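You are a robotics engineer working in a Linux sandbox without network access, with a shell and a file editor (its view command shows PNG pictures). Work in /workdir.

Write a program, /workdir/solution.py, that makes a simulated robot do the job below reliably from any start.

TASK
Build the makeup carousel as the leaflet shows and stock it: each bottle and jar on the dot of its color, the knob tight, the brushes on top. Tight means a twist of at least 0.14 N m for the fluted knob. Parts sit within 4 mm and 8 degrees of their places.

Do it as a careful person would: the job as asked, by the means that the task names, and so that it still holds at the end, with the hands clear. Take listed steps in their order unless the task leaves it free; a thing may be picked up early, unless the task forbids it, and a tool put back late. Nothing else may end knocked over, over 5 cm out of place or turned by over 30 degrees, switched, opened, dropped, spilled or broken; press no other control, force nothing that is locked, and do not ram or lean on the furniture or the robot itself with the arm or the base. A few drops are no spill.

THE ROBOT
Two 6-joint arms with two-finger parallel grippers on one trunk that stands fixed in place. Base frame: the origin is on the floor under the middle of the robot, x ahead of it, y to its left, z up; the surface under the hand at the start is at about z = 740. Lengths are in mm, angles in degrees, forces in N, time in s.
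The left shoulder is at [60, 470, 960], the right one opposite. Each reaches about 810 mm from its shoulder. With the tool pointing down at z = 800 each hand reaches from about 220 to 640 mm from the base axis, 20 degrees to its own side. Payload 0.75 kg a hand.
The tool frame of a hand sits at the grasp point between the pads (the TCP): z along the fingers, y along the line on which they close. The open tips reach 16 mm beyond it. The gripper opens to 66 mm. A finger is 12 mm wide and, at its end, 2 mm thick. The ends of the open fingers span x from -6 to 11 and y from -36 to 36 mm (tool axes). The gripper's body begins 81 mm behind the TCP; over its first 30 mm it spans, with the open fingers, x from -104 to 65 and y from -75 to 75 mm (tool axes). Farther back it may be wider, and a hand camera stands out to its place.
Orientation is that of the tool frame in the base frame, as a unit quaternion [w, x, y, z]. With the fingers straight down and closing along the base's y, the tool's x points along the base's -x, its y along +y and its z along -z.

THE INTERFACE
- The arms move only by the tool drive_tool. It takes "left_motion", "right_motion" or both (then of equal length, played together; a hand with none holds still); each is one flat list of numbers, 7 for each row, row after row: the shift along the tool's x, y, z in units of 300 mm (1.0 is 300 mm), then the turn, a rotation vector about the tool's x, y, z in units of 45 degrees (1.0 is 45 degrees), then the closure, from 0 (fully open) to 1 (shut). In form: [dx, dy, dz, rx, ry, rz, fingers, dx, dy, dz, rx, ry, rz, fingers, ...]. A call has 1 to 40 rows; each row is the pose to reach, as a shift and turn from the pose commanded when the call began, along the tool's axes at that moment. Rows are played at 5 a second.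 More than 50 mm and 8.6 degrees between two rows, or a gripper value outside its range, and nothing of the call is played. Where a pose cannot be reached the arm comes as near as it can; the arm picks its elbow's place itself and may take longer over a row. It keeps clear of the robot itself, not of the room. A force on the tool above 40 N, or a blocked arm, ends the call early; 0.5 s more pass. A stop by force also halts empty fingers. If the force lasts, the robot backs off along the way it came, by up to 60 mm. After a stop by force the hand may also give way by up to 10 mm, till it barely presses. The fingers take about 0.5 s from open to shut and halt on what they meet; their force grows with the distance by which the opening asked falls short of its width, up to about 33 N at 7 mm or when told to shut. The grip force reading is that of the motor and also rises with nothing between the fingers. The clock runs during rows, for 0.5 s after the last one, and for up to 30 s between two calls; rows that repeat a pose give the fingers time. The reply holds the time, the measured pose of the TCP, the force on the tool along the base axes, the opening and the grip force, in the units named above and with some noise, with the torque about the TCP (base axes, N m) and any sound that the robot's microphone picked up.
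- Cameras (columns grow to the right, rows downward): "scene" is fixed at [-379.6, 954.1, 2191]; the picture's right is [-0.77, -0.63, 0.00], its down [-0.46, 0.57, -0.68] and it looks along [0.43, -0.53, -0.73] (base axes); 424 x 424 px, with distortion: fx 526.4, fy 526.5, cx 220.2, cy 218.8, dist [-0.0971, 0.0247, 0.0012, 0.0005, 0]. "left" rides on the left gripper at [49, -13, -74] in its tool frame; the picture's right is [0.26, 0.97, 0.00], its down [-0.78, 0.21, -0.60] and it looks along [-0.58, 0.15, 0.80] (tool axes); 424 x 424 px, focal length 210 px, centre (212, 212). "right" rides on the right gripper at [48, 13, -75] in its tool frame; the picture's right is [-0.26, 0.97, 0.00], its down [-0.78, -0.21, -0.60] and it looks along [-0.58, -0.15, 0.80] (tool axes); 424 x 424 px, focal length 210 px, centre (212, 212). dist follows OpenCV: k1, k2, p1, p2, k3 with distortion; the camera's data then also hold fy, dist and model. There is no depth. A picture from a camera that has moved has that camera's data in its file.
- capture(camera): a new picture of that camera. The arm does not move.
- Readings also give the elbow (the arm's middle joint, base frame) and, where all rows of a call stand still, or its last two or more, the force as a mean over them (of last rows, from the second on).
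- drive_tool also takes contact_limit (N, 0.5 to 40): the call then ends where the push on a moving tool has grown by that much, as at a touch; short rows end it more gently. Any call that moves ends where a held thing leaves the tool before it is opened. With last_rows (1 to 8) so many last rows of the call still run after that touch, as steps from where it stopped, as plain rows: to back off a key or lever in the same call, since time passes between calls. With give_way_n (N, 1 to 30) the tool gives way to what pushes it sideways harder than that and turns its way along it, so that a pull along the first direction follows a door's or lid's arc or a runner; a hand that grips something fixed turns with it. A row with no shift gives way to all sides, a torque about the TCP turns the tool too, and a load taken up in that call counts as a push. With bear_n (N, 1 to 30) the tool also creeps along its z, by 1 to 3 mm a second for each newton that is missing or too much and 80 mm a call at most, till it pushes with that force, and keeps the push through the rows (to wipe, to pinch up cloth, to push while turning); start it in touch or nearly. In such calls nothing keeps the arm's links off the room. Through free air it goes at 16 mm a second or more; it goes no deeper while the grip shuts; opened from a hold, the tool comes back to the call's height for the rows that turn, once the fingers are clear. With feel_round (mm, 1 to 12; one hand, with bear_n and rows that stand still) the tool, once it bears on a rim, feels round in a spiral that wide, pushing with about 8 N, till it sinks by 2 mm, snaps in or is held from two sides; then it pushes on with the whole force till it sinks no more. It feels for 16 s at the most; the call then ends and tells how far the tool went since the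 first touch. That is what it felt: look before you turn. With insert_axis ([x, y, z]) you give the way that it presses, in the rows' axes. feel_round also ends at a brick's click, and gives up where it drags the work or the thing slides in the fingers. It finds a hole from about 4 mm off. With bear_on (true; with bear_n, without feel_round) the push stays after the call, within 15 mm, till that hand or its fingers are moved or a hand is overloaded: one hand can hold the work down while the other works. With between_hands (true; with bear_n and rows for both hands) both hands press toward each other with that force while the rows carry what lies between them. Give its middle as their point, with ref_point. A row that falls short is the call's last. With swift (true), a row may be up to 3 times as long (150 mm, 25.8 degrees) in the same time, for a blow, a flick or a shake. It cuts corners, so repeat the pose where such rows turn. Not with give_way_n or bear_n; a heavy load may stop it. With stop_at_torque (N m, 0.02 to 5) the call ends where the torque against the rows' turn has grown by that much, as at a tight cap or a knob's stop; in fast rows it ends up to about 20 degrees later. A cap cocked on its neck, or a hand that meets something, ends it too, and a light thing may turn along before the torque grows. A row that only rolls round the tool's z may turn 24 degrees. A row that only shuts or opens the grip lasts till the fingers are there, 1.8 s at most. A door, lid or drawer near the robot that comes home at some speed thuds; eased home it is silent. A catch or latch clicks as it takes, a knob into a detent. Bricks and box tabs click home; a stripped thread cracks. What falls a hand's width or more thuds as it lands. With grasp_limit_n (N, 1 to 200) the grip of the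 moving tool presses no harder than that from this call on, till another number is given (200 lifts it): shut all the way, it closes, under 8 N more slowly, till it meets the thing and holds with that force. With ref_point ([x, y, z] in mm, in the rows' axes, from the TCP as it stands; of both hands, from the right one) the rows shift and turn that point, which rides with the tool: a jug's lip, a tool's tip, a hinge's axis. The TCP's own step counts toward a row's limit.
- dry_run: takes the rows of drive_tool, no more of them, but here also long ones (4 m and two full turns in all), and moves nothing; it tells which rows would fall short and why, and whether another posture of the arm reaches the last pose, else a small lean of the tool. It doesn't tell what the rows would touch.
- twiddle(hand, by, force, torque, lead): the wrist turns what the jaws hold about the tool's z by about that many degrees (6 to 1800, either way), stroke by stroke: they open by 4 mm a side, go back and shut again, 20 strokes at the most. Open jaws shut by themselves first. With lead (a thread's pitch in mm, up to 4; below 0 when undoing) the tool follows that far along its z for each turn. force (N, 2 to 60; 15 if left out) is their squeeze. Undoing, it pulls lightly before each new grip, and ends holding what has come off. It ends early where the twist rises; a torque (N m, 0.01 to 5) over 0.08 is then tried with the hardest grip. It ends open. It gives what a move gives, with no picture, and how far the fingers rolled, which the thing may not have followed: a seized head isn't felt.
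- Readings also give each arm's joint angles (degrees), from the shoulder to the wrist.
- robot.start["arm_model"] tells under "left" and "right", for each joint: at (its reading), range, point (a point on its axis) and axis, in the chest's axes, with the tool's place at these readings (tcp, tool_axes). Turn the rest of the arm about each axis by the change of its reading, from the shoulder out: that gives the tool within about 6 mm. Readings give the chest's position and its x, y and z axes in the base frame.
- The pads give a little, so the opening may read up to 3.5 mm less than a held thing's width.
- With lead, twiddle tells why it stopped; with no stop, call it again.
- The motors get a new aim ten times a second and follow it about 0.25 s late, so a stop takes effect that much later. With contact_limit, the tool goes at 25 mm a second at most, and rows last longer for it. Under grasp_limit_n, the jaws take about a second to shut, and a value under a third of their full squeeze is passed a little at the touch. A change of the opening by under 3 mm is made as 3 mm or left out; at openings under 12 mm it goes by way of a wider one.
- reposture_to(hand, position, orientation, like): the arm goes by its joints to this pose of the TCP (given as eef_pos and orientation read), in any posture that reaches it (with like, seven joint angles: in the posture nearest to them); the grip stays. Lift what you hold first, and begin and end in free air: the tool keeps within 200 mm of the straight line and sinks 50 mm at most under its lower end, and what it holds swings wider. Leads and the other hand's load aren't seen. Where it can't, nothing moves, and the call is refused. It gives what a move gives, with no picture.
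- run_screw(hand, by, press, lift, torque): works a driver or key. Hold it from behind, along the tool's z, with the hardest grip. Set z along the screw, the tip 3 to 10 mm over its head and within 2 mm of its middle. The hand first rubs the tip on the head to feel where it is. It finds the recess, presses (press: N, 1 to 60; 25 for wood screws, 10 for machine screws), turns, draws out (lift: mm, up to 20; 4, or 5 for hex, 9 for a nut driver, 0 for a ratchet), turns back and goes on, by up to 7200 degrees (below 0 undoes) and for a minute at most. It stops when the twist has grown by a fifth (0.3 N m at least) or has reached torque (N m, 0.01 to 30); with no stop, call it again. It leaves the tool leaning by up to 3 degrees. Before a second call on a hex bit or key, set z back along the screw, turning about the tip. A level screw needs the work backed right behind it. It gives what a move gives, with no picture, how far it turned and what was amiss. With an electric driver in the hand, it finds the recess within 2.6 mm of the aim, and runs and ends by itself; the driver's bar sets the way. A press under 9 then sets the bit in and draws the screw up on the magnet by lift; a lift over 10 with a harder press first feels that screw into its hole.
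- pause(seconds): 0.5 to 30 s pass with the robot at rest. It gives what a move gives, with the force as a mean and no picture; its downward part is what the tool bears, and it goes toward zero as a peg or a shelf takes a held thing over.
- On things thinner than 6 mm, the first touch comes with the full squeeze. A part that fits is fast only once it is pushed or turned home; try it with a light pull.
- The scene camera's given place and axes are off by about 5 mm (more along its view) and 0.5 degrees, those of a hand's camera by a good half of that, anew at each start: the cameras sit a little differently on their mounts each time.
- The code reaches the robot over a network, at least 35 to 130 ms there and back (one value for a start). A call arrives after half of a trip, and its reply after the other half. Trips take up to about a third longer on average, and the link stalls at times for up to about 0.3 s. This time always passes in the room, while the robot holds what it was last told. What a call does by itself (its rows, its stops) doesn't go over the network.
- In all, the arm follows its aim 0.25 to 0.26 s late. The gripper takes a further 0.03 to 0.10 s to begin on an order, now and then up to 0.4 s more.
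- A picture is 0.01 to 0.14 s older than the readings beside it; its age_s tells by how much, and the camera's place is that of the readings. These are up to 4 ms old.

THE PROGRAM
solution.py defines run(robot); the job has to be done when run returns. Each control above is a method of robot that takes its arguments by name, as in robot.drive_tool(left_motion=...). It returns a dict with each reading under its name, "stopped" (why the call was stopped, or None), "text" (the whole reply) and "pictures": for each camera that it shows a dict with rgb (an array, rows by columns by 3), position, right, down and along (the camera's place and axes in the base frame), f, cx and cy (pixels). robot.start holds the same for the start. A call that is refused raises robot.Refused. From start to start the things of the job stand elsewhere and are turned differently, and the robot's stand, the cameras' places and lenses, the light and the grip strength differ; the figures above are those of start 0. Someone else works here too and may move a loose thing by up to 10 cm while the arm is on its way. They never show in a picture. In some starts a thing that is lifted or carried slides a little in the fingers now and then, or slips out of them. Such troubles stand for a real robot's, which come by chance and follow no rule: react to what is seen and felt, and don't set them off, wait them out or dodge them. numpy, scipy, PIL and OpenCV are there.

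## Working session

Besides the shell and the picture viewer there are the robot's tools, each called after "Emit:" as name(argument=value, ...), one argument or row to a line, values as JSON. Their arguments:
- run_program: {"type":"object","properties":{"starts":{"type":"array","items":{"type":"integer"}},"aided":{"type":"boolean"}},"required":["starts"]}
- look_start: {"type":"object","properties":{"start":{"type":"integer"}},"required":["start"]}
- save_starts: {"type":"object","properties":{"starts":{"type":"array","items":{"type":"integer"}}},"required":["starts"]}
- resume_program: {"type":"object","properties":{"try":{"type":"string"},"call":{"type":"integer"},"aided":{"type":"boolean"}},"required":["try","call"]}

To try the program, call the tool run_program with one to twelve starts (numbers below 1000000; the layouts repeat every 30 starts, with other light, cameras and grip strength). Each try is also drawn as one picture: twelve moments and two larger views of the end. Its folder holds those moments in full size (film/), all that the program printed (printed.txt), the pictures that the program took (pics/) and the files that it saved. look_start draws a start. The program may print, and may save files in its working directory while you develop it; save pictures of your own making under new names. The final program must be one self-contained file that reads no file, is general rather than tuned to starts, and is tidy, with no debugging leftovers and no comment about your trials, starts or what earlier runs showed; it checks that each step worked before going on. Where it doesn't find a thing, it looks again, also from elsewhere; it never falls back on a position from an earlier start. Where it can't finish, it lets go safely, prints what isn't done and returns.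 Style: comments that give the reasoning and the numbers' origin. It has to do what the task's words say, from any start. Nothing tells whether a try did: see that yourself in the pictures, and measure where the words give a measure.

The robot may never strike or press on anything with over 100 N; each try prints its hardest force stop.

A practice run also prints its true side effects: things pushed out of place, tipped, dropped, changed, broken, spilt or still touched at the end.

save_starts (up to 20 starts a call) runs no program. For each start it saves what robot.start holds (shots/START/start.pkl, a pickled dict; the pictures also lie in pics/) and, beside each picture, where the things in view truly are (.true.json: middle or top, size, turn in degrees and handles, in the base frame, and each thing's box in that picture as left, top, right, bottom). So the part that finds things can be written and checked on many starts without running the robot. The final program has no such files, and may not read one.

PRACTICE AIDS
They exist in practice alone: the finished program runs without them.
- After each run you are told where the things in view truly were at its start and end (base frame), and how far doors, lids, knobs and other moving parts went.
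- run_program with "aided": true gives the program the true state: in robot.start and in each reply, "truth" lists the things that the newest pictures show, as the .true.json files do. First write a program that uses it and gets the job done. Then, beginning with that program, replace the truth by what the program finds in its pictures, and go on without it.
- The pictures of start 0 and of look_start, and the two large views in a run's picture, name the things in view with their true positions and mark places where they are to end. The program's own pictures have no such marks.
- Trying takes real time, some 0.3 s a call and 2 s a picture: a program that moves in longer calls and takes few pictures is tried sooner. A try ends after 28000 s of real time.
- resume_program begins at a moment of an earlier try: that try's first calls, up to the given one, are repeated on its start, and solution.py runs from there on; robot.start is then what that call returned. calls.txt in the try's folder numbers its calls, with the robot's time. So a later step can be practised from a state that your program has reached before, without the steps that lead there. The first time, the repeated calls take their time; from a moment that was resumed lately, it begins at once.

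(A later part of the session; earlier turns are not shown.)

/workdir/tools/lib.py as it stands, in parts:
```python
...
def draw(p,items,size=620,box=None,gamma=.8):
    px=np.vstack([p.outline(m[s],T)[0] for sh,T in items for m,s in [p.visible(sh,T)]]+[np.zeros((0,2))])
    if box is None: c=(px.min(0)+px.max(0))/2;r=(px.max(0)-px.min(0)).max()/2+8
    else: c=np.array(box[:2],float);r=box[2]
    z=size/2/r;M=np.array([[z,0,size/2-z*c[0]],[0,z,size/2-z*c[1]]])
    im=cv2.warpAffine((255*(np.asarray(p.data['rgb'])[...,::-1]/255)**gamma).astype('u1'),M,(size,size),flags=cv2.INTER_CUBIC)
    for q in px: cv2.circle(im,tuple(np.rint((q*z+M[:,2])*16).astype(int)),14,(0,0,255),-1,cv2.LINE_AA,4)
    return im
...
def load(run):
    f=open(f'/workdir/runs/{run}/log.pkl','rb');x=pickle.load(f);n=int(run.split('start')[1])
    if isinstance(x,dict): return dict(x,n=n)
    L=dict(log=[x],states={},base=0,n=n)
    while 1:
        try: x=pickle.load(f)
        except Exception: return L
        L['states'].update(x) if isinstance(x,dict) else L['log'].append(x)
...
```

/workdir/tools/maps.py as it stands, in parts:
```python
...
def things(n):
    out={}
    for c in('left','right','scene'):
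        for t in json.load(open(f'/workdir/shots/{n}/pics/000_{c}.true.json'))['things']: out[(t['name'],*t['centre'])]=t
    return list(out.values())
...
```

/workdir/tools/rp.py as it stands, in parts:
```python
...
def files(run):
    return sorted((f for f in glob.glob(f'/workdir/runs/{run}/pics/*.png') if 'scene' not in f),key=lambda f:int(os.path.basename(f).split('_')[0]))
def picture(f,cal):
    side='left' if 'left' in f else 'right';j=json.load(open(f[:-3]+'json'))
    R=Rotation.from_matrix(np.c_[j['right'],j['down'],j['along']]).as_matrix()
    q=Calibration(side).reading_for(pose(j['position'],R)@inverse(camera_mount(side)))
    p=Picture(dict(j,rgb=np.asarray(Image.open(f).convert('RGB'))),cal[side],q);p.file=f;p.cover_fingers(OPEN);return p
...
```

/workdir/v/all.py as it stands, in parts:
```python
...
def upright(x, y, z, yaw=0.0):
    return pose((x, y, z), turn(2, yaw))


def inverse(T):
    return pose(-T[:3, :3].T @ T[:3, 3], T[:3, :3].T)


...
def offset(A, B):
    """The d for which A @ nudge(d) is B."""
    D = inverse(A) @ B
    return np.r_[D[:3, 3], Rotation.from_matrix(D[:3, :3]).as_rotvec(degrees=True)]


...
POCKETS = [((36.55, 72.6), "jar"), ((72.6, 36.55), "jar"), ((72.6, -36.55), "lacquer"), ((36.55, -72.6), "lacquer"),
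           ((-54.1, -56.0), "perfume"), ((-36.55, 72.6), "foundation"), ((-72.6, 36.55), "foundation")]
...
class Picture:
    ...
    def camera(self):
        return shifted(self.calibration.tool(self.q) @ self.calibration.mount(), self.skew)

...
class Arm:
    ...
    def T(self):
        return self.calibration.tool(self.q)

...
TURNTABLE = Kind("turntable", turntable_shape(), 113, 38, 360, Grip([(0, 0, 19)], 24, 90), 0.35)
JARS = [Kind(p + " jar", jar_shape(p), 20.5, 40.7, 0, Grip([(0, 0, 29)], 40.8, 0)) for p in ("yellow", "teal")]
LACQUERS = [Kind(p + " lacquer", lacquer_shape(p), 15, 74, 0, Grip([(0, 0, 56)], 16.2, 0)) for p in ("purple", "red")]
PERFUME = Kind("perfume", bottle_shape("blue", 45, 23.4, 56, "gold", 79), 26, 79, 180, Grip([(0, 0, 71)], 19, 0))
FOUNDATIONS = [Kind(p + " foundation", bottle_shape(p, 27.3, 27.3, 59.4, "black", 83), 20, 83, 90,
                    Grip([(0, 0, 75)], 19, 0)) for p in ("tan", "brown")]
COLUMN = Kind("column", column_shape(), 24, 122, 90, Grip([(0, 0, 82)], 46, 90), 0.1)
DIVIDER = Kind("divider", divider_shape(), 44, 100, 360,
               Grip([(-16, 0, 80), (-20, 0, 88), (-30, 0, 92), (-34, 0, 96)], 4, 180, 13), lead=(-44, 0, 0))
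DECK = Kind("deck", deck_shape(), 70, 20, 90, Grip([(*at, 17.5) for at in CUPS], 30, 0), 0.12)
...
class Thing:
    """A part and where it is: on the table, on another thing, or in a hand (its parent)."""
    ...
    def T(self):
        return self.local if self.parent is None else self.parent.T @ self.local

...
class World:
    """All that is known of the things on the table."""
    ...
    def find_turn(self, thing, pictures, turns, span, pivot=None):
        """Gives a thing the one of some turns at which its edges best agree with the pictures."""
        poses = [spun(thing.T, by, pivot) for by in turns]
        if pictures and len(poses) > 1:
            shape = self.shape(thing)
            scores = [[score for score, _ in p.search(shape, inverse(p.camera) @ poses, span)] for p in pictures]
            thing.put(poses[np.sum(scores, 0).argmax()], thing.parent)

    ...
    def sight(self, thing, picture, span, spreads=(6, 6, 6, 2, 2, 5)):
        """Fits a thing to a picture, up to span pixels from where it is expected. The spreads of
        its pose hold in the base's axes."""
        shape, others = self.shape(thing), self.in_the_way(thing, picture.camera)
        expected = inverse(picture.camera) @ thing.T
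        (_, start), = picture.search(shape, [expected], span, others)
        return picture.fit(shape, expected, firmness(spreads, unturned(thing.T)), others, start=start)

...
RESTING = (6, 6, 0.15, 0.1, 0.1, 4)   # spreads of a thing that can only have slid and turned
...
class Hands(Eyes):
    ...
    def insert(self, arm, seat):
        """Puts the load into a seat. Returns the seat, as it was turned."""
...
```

View /workdir/v/a.png

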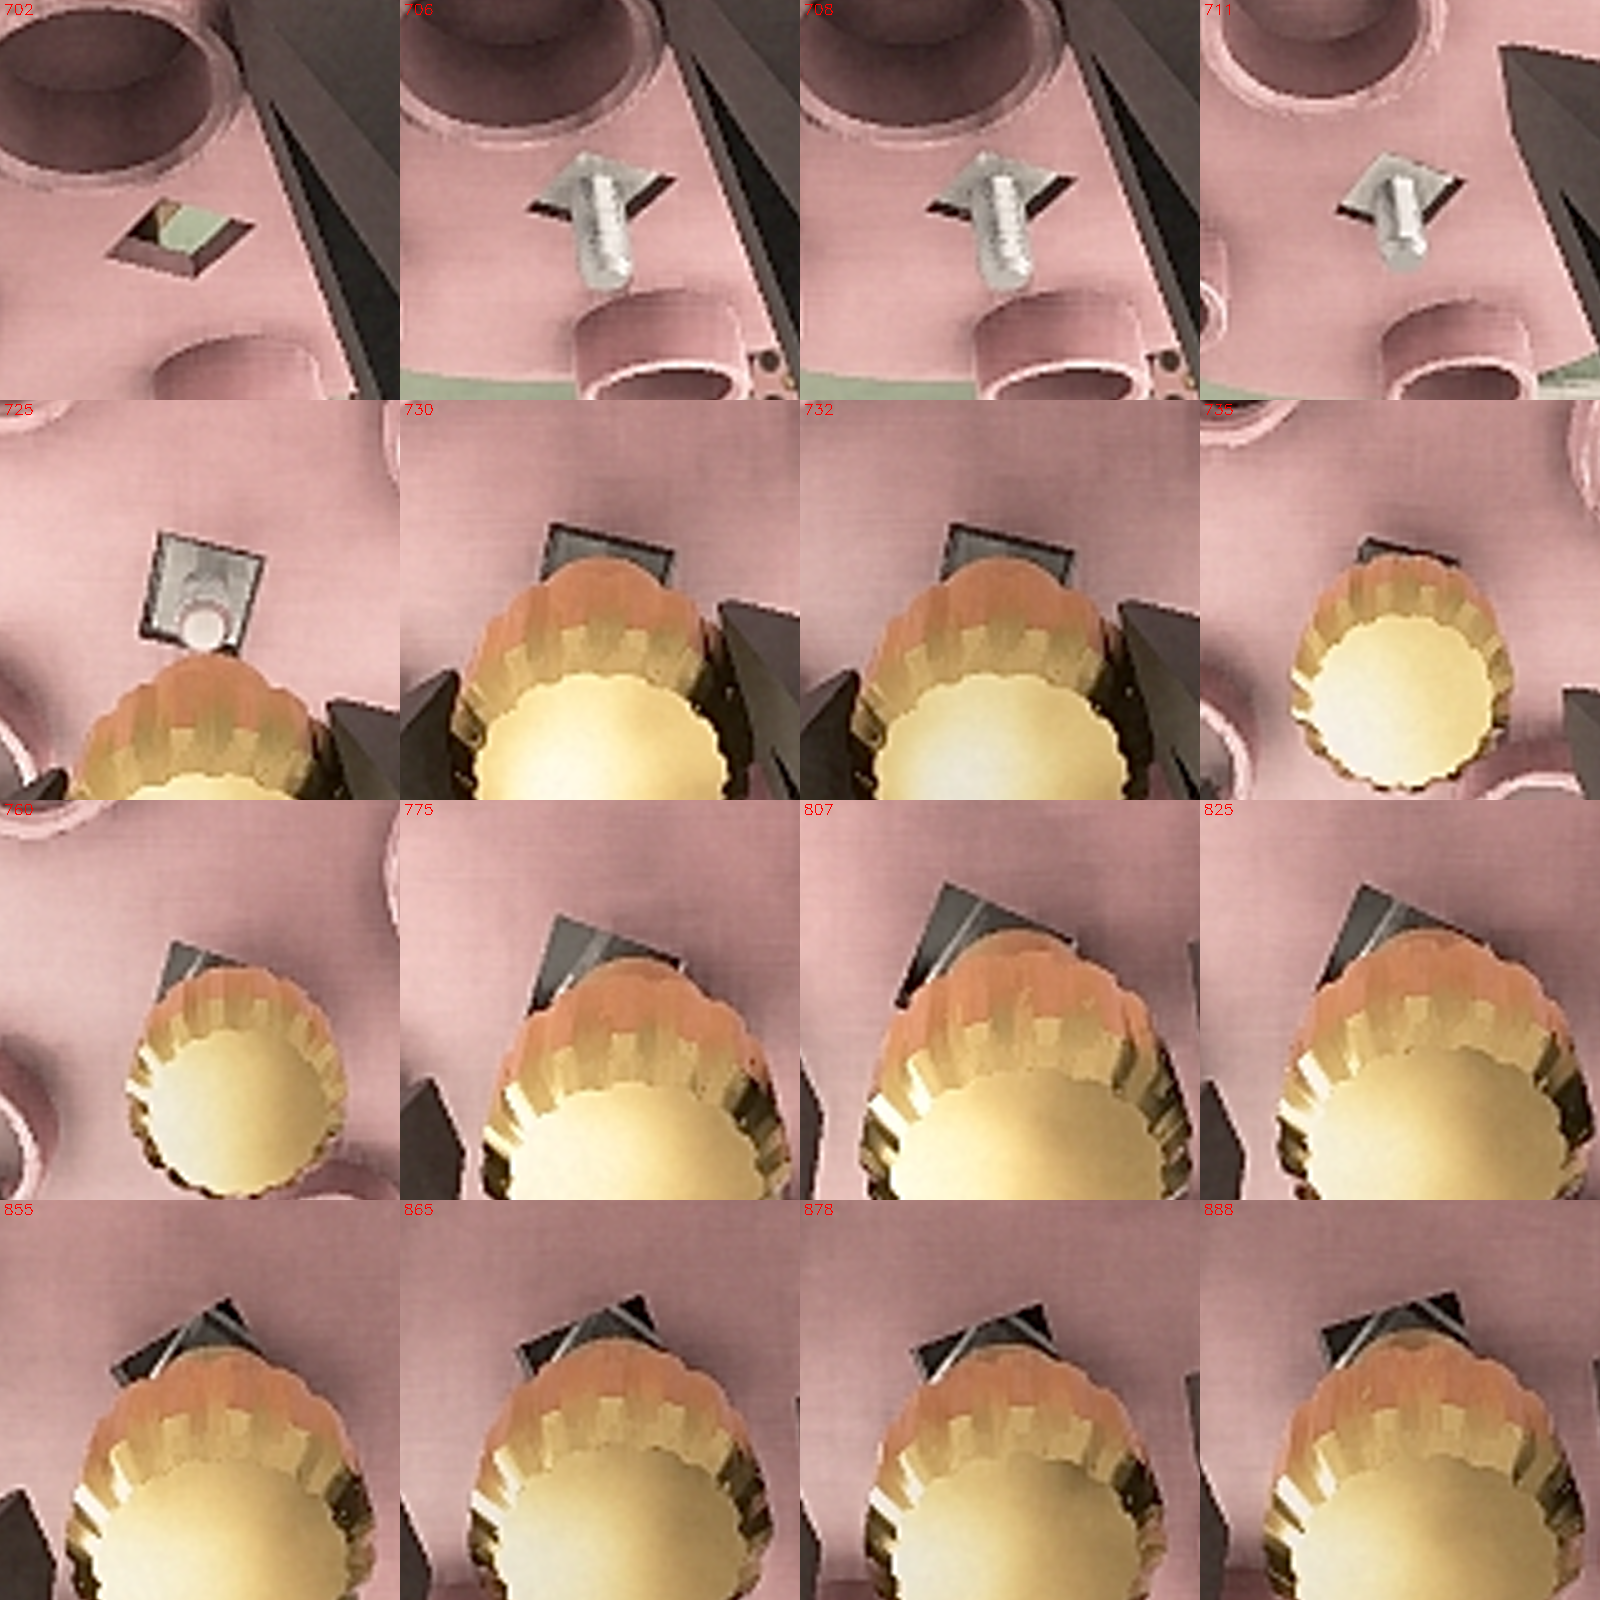

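```bash
cd /workdir; cat > v/k145b.py <<'E'
import sys;sys.path.insert(0,'/workdir/tools')
from rp import *
run='052_start145';cal,_=pickle.load(open('v/s_%s.pkl'%run,'rb'))
F={int(os.path.basename(f).split('_')[0]):f for f in files(run)}
ims=[]
def world(yaw):
    W=World();tt=Thing(TURNTABLE,upright(341.8,-25.7,766,yaw));col=Thing(COLUMN,tt.T@upright(0,0,5),tt);col.seat=1
    W.things=[tt,col,Thing(DECK,tt.T@upright(0,0,107),col)]+[Thing(DIVIDER,tt.T@upright(0,0,0,a)@upright(60.5,0,5),tt) for a in range(0,360,90)]
    for k,(at,_) in zip([*JARS,*LACQUERS,PERFUME,*FOUNDATIONS],POCKETS): W.things.append(Thing(k,tt.T@upright(*at,5),tt))
    return W,tt
print(POCKETS)
p=picture(F[711],cal);sc=[]
for yaw in (68,158,248,338):
    W,tt=world(yaw);sc.append((W.sight(tt,p,3,RESTING).match,yaw))
print(sc);yaw=max(sc)[1]
for i in (711,735,742,760):
    p=picture(F[i],cal);W,tt=world(yaw)
    fit=W.sight(tt,p,3,RESTING);print(i,offset(tt.T,p.camera@fit.T),fit.match,fit.visible)
    b=tt.local;W.find_turn(tt,[p],np.arange(-44,45,2),5);f2=W.sight(tt,p,5,RESTING);tt.local=b;print('   ',offset(tt.T,p.camera@f2.T),f2.match,f2.visible)
    ims.append(draw(p,[(t.kind.shape,inverse(p.camera)@t.T) for t in W.things if t.kind in (TURNTABLE,DIVIDER)],800,(212,212,212)))
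cv2.imwrite('v/a.png',np.vstack([np.hstack(ims[:2]),np.hstack(ims[2:])]))
E
python3 v/k145b.py; cat v/lie0.txt v/lie1.txt
```

```text
[((36.55, 72.6), 'jar'), ((72.6, 36.55), 'jar'), ((72.6, -36.55), 'lacquer'), ((36.55, -72.6), 'lacquer'), ((-54.1, -56.0), 'perfume'), ((-36.55, 72.6), 'foundation'), ((-72.6, 36.55), 'foundation')]
[(0.6201117318435754, 68), (0.5875370919881305, 158), (0.7597597597597597, 248), (0.6451612903225806, 338)]
711 [ 0.25 -0.31  0.2  -0.03  0.01  0.46] 0.7597597597597597 0.09296482412060302
    [ 0.19 -0.23  0.15 -0.05  0.03 23.37] 0.5402298850574713 0.09715242881072027
735 [-0.28  1.31  0.16  0.02  0.01  0.42] 0.6678966789667896 0.07565605806811837
    [ -0.31   1.44   0.1    0.01   0.02 -37.15] 0.6007905138339921 0.07063093243997767
742 [ 0.19 -1.45 -0.05  0.03  0.01 -0.17] 0.7857142857142857 0.14852037967615858
    [ 0.22 -1.43 -0.02  0.02  0.03 37.19] 0.5551020408163265 0.13679508654383027
760 [-0.56  1.04  0.17  0.03 -0.01  0.91] 0.6996336996336996 0.076214405360134
    [-0.55  1.03  0.16  0.03 -0.01  0.93] 0.6964285714285714 0.07816862088218872
False 17 0 column [230. 233.] 146 340 >fou:l0 >kno:l0 >bru:l1 >fou:l0 ['there was no way to move the column.'] ['stow'] 39
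```

View /workdir/v/a.png

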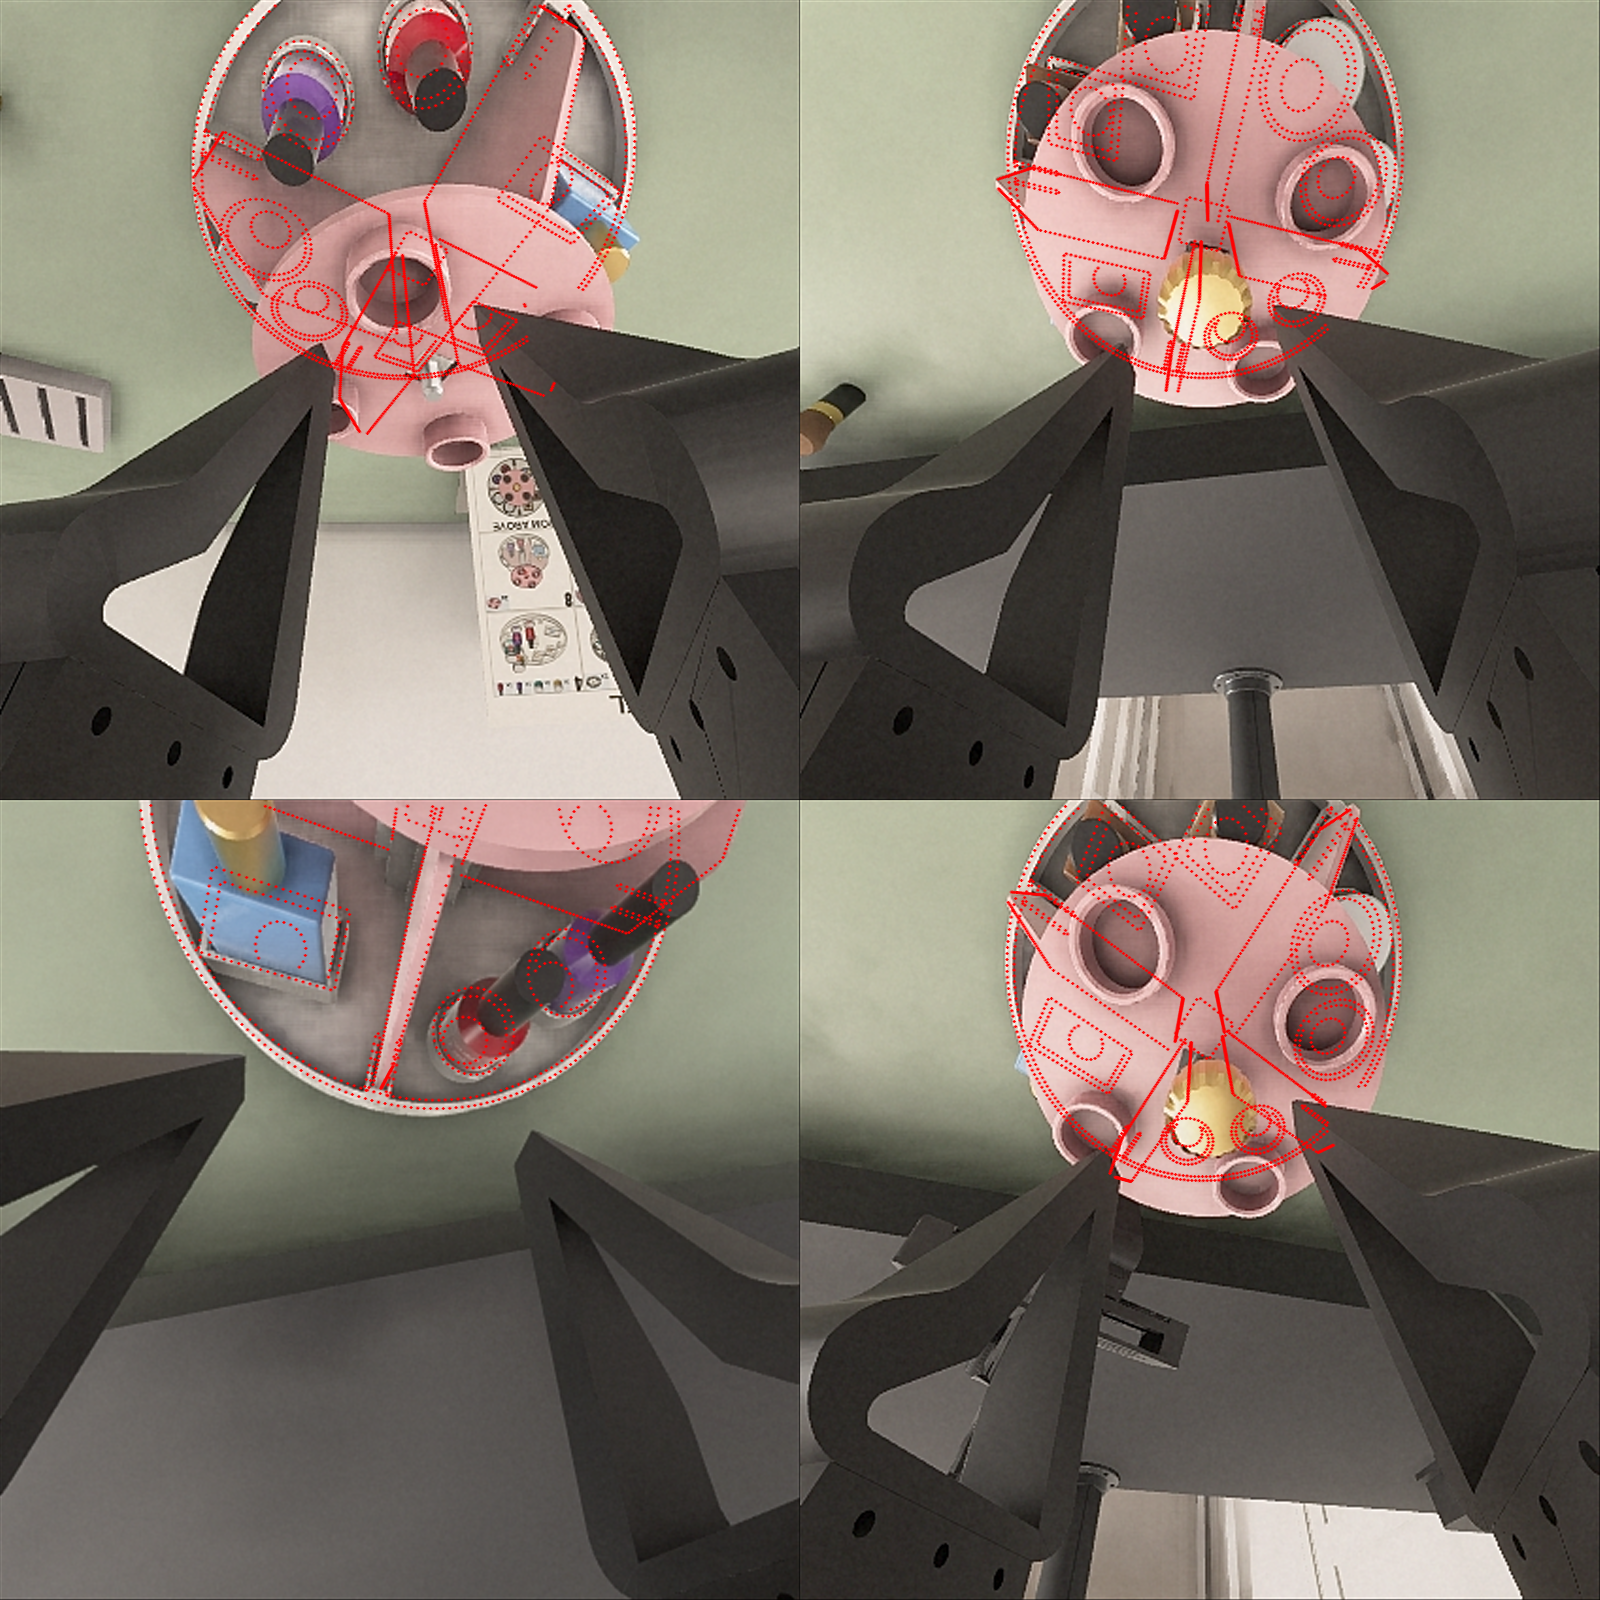

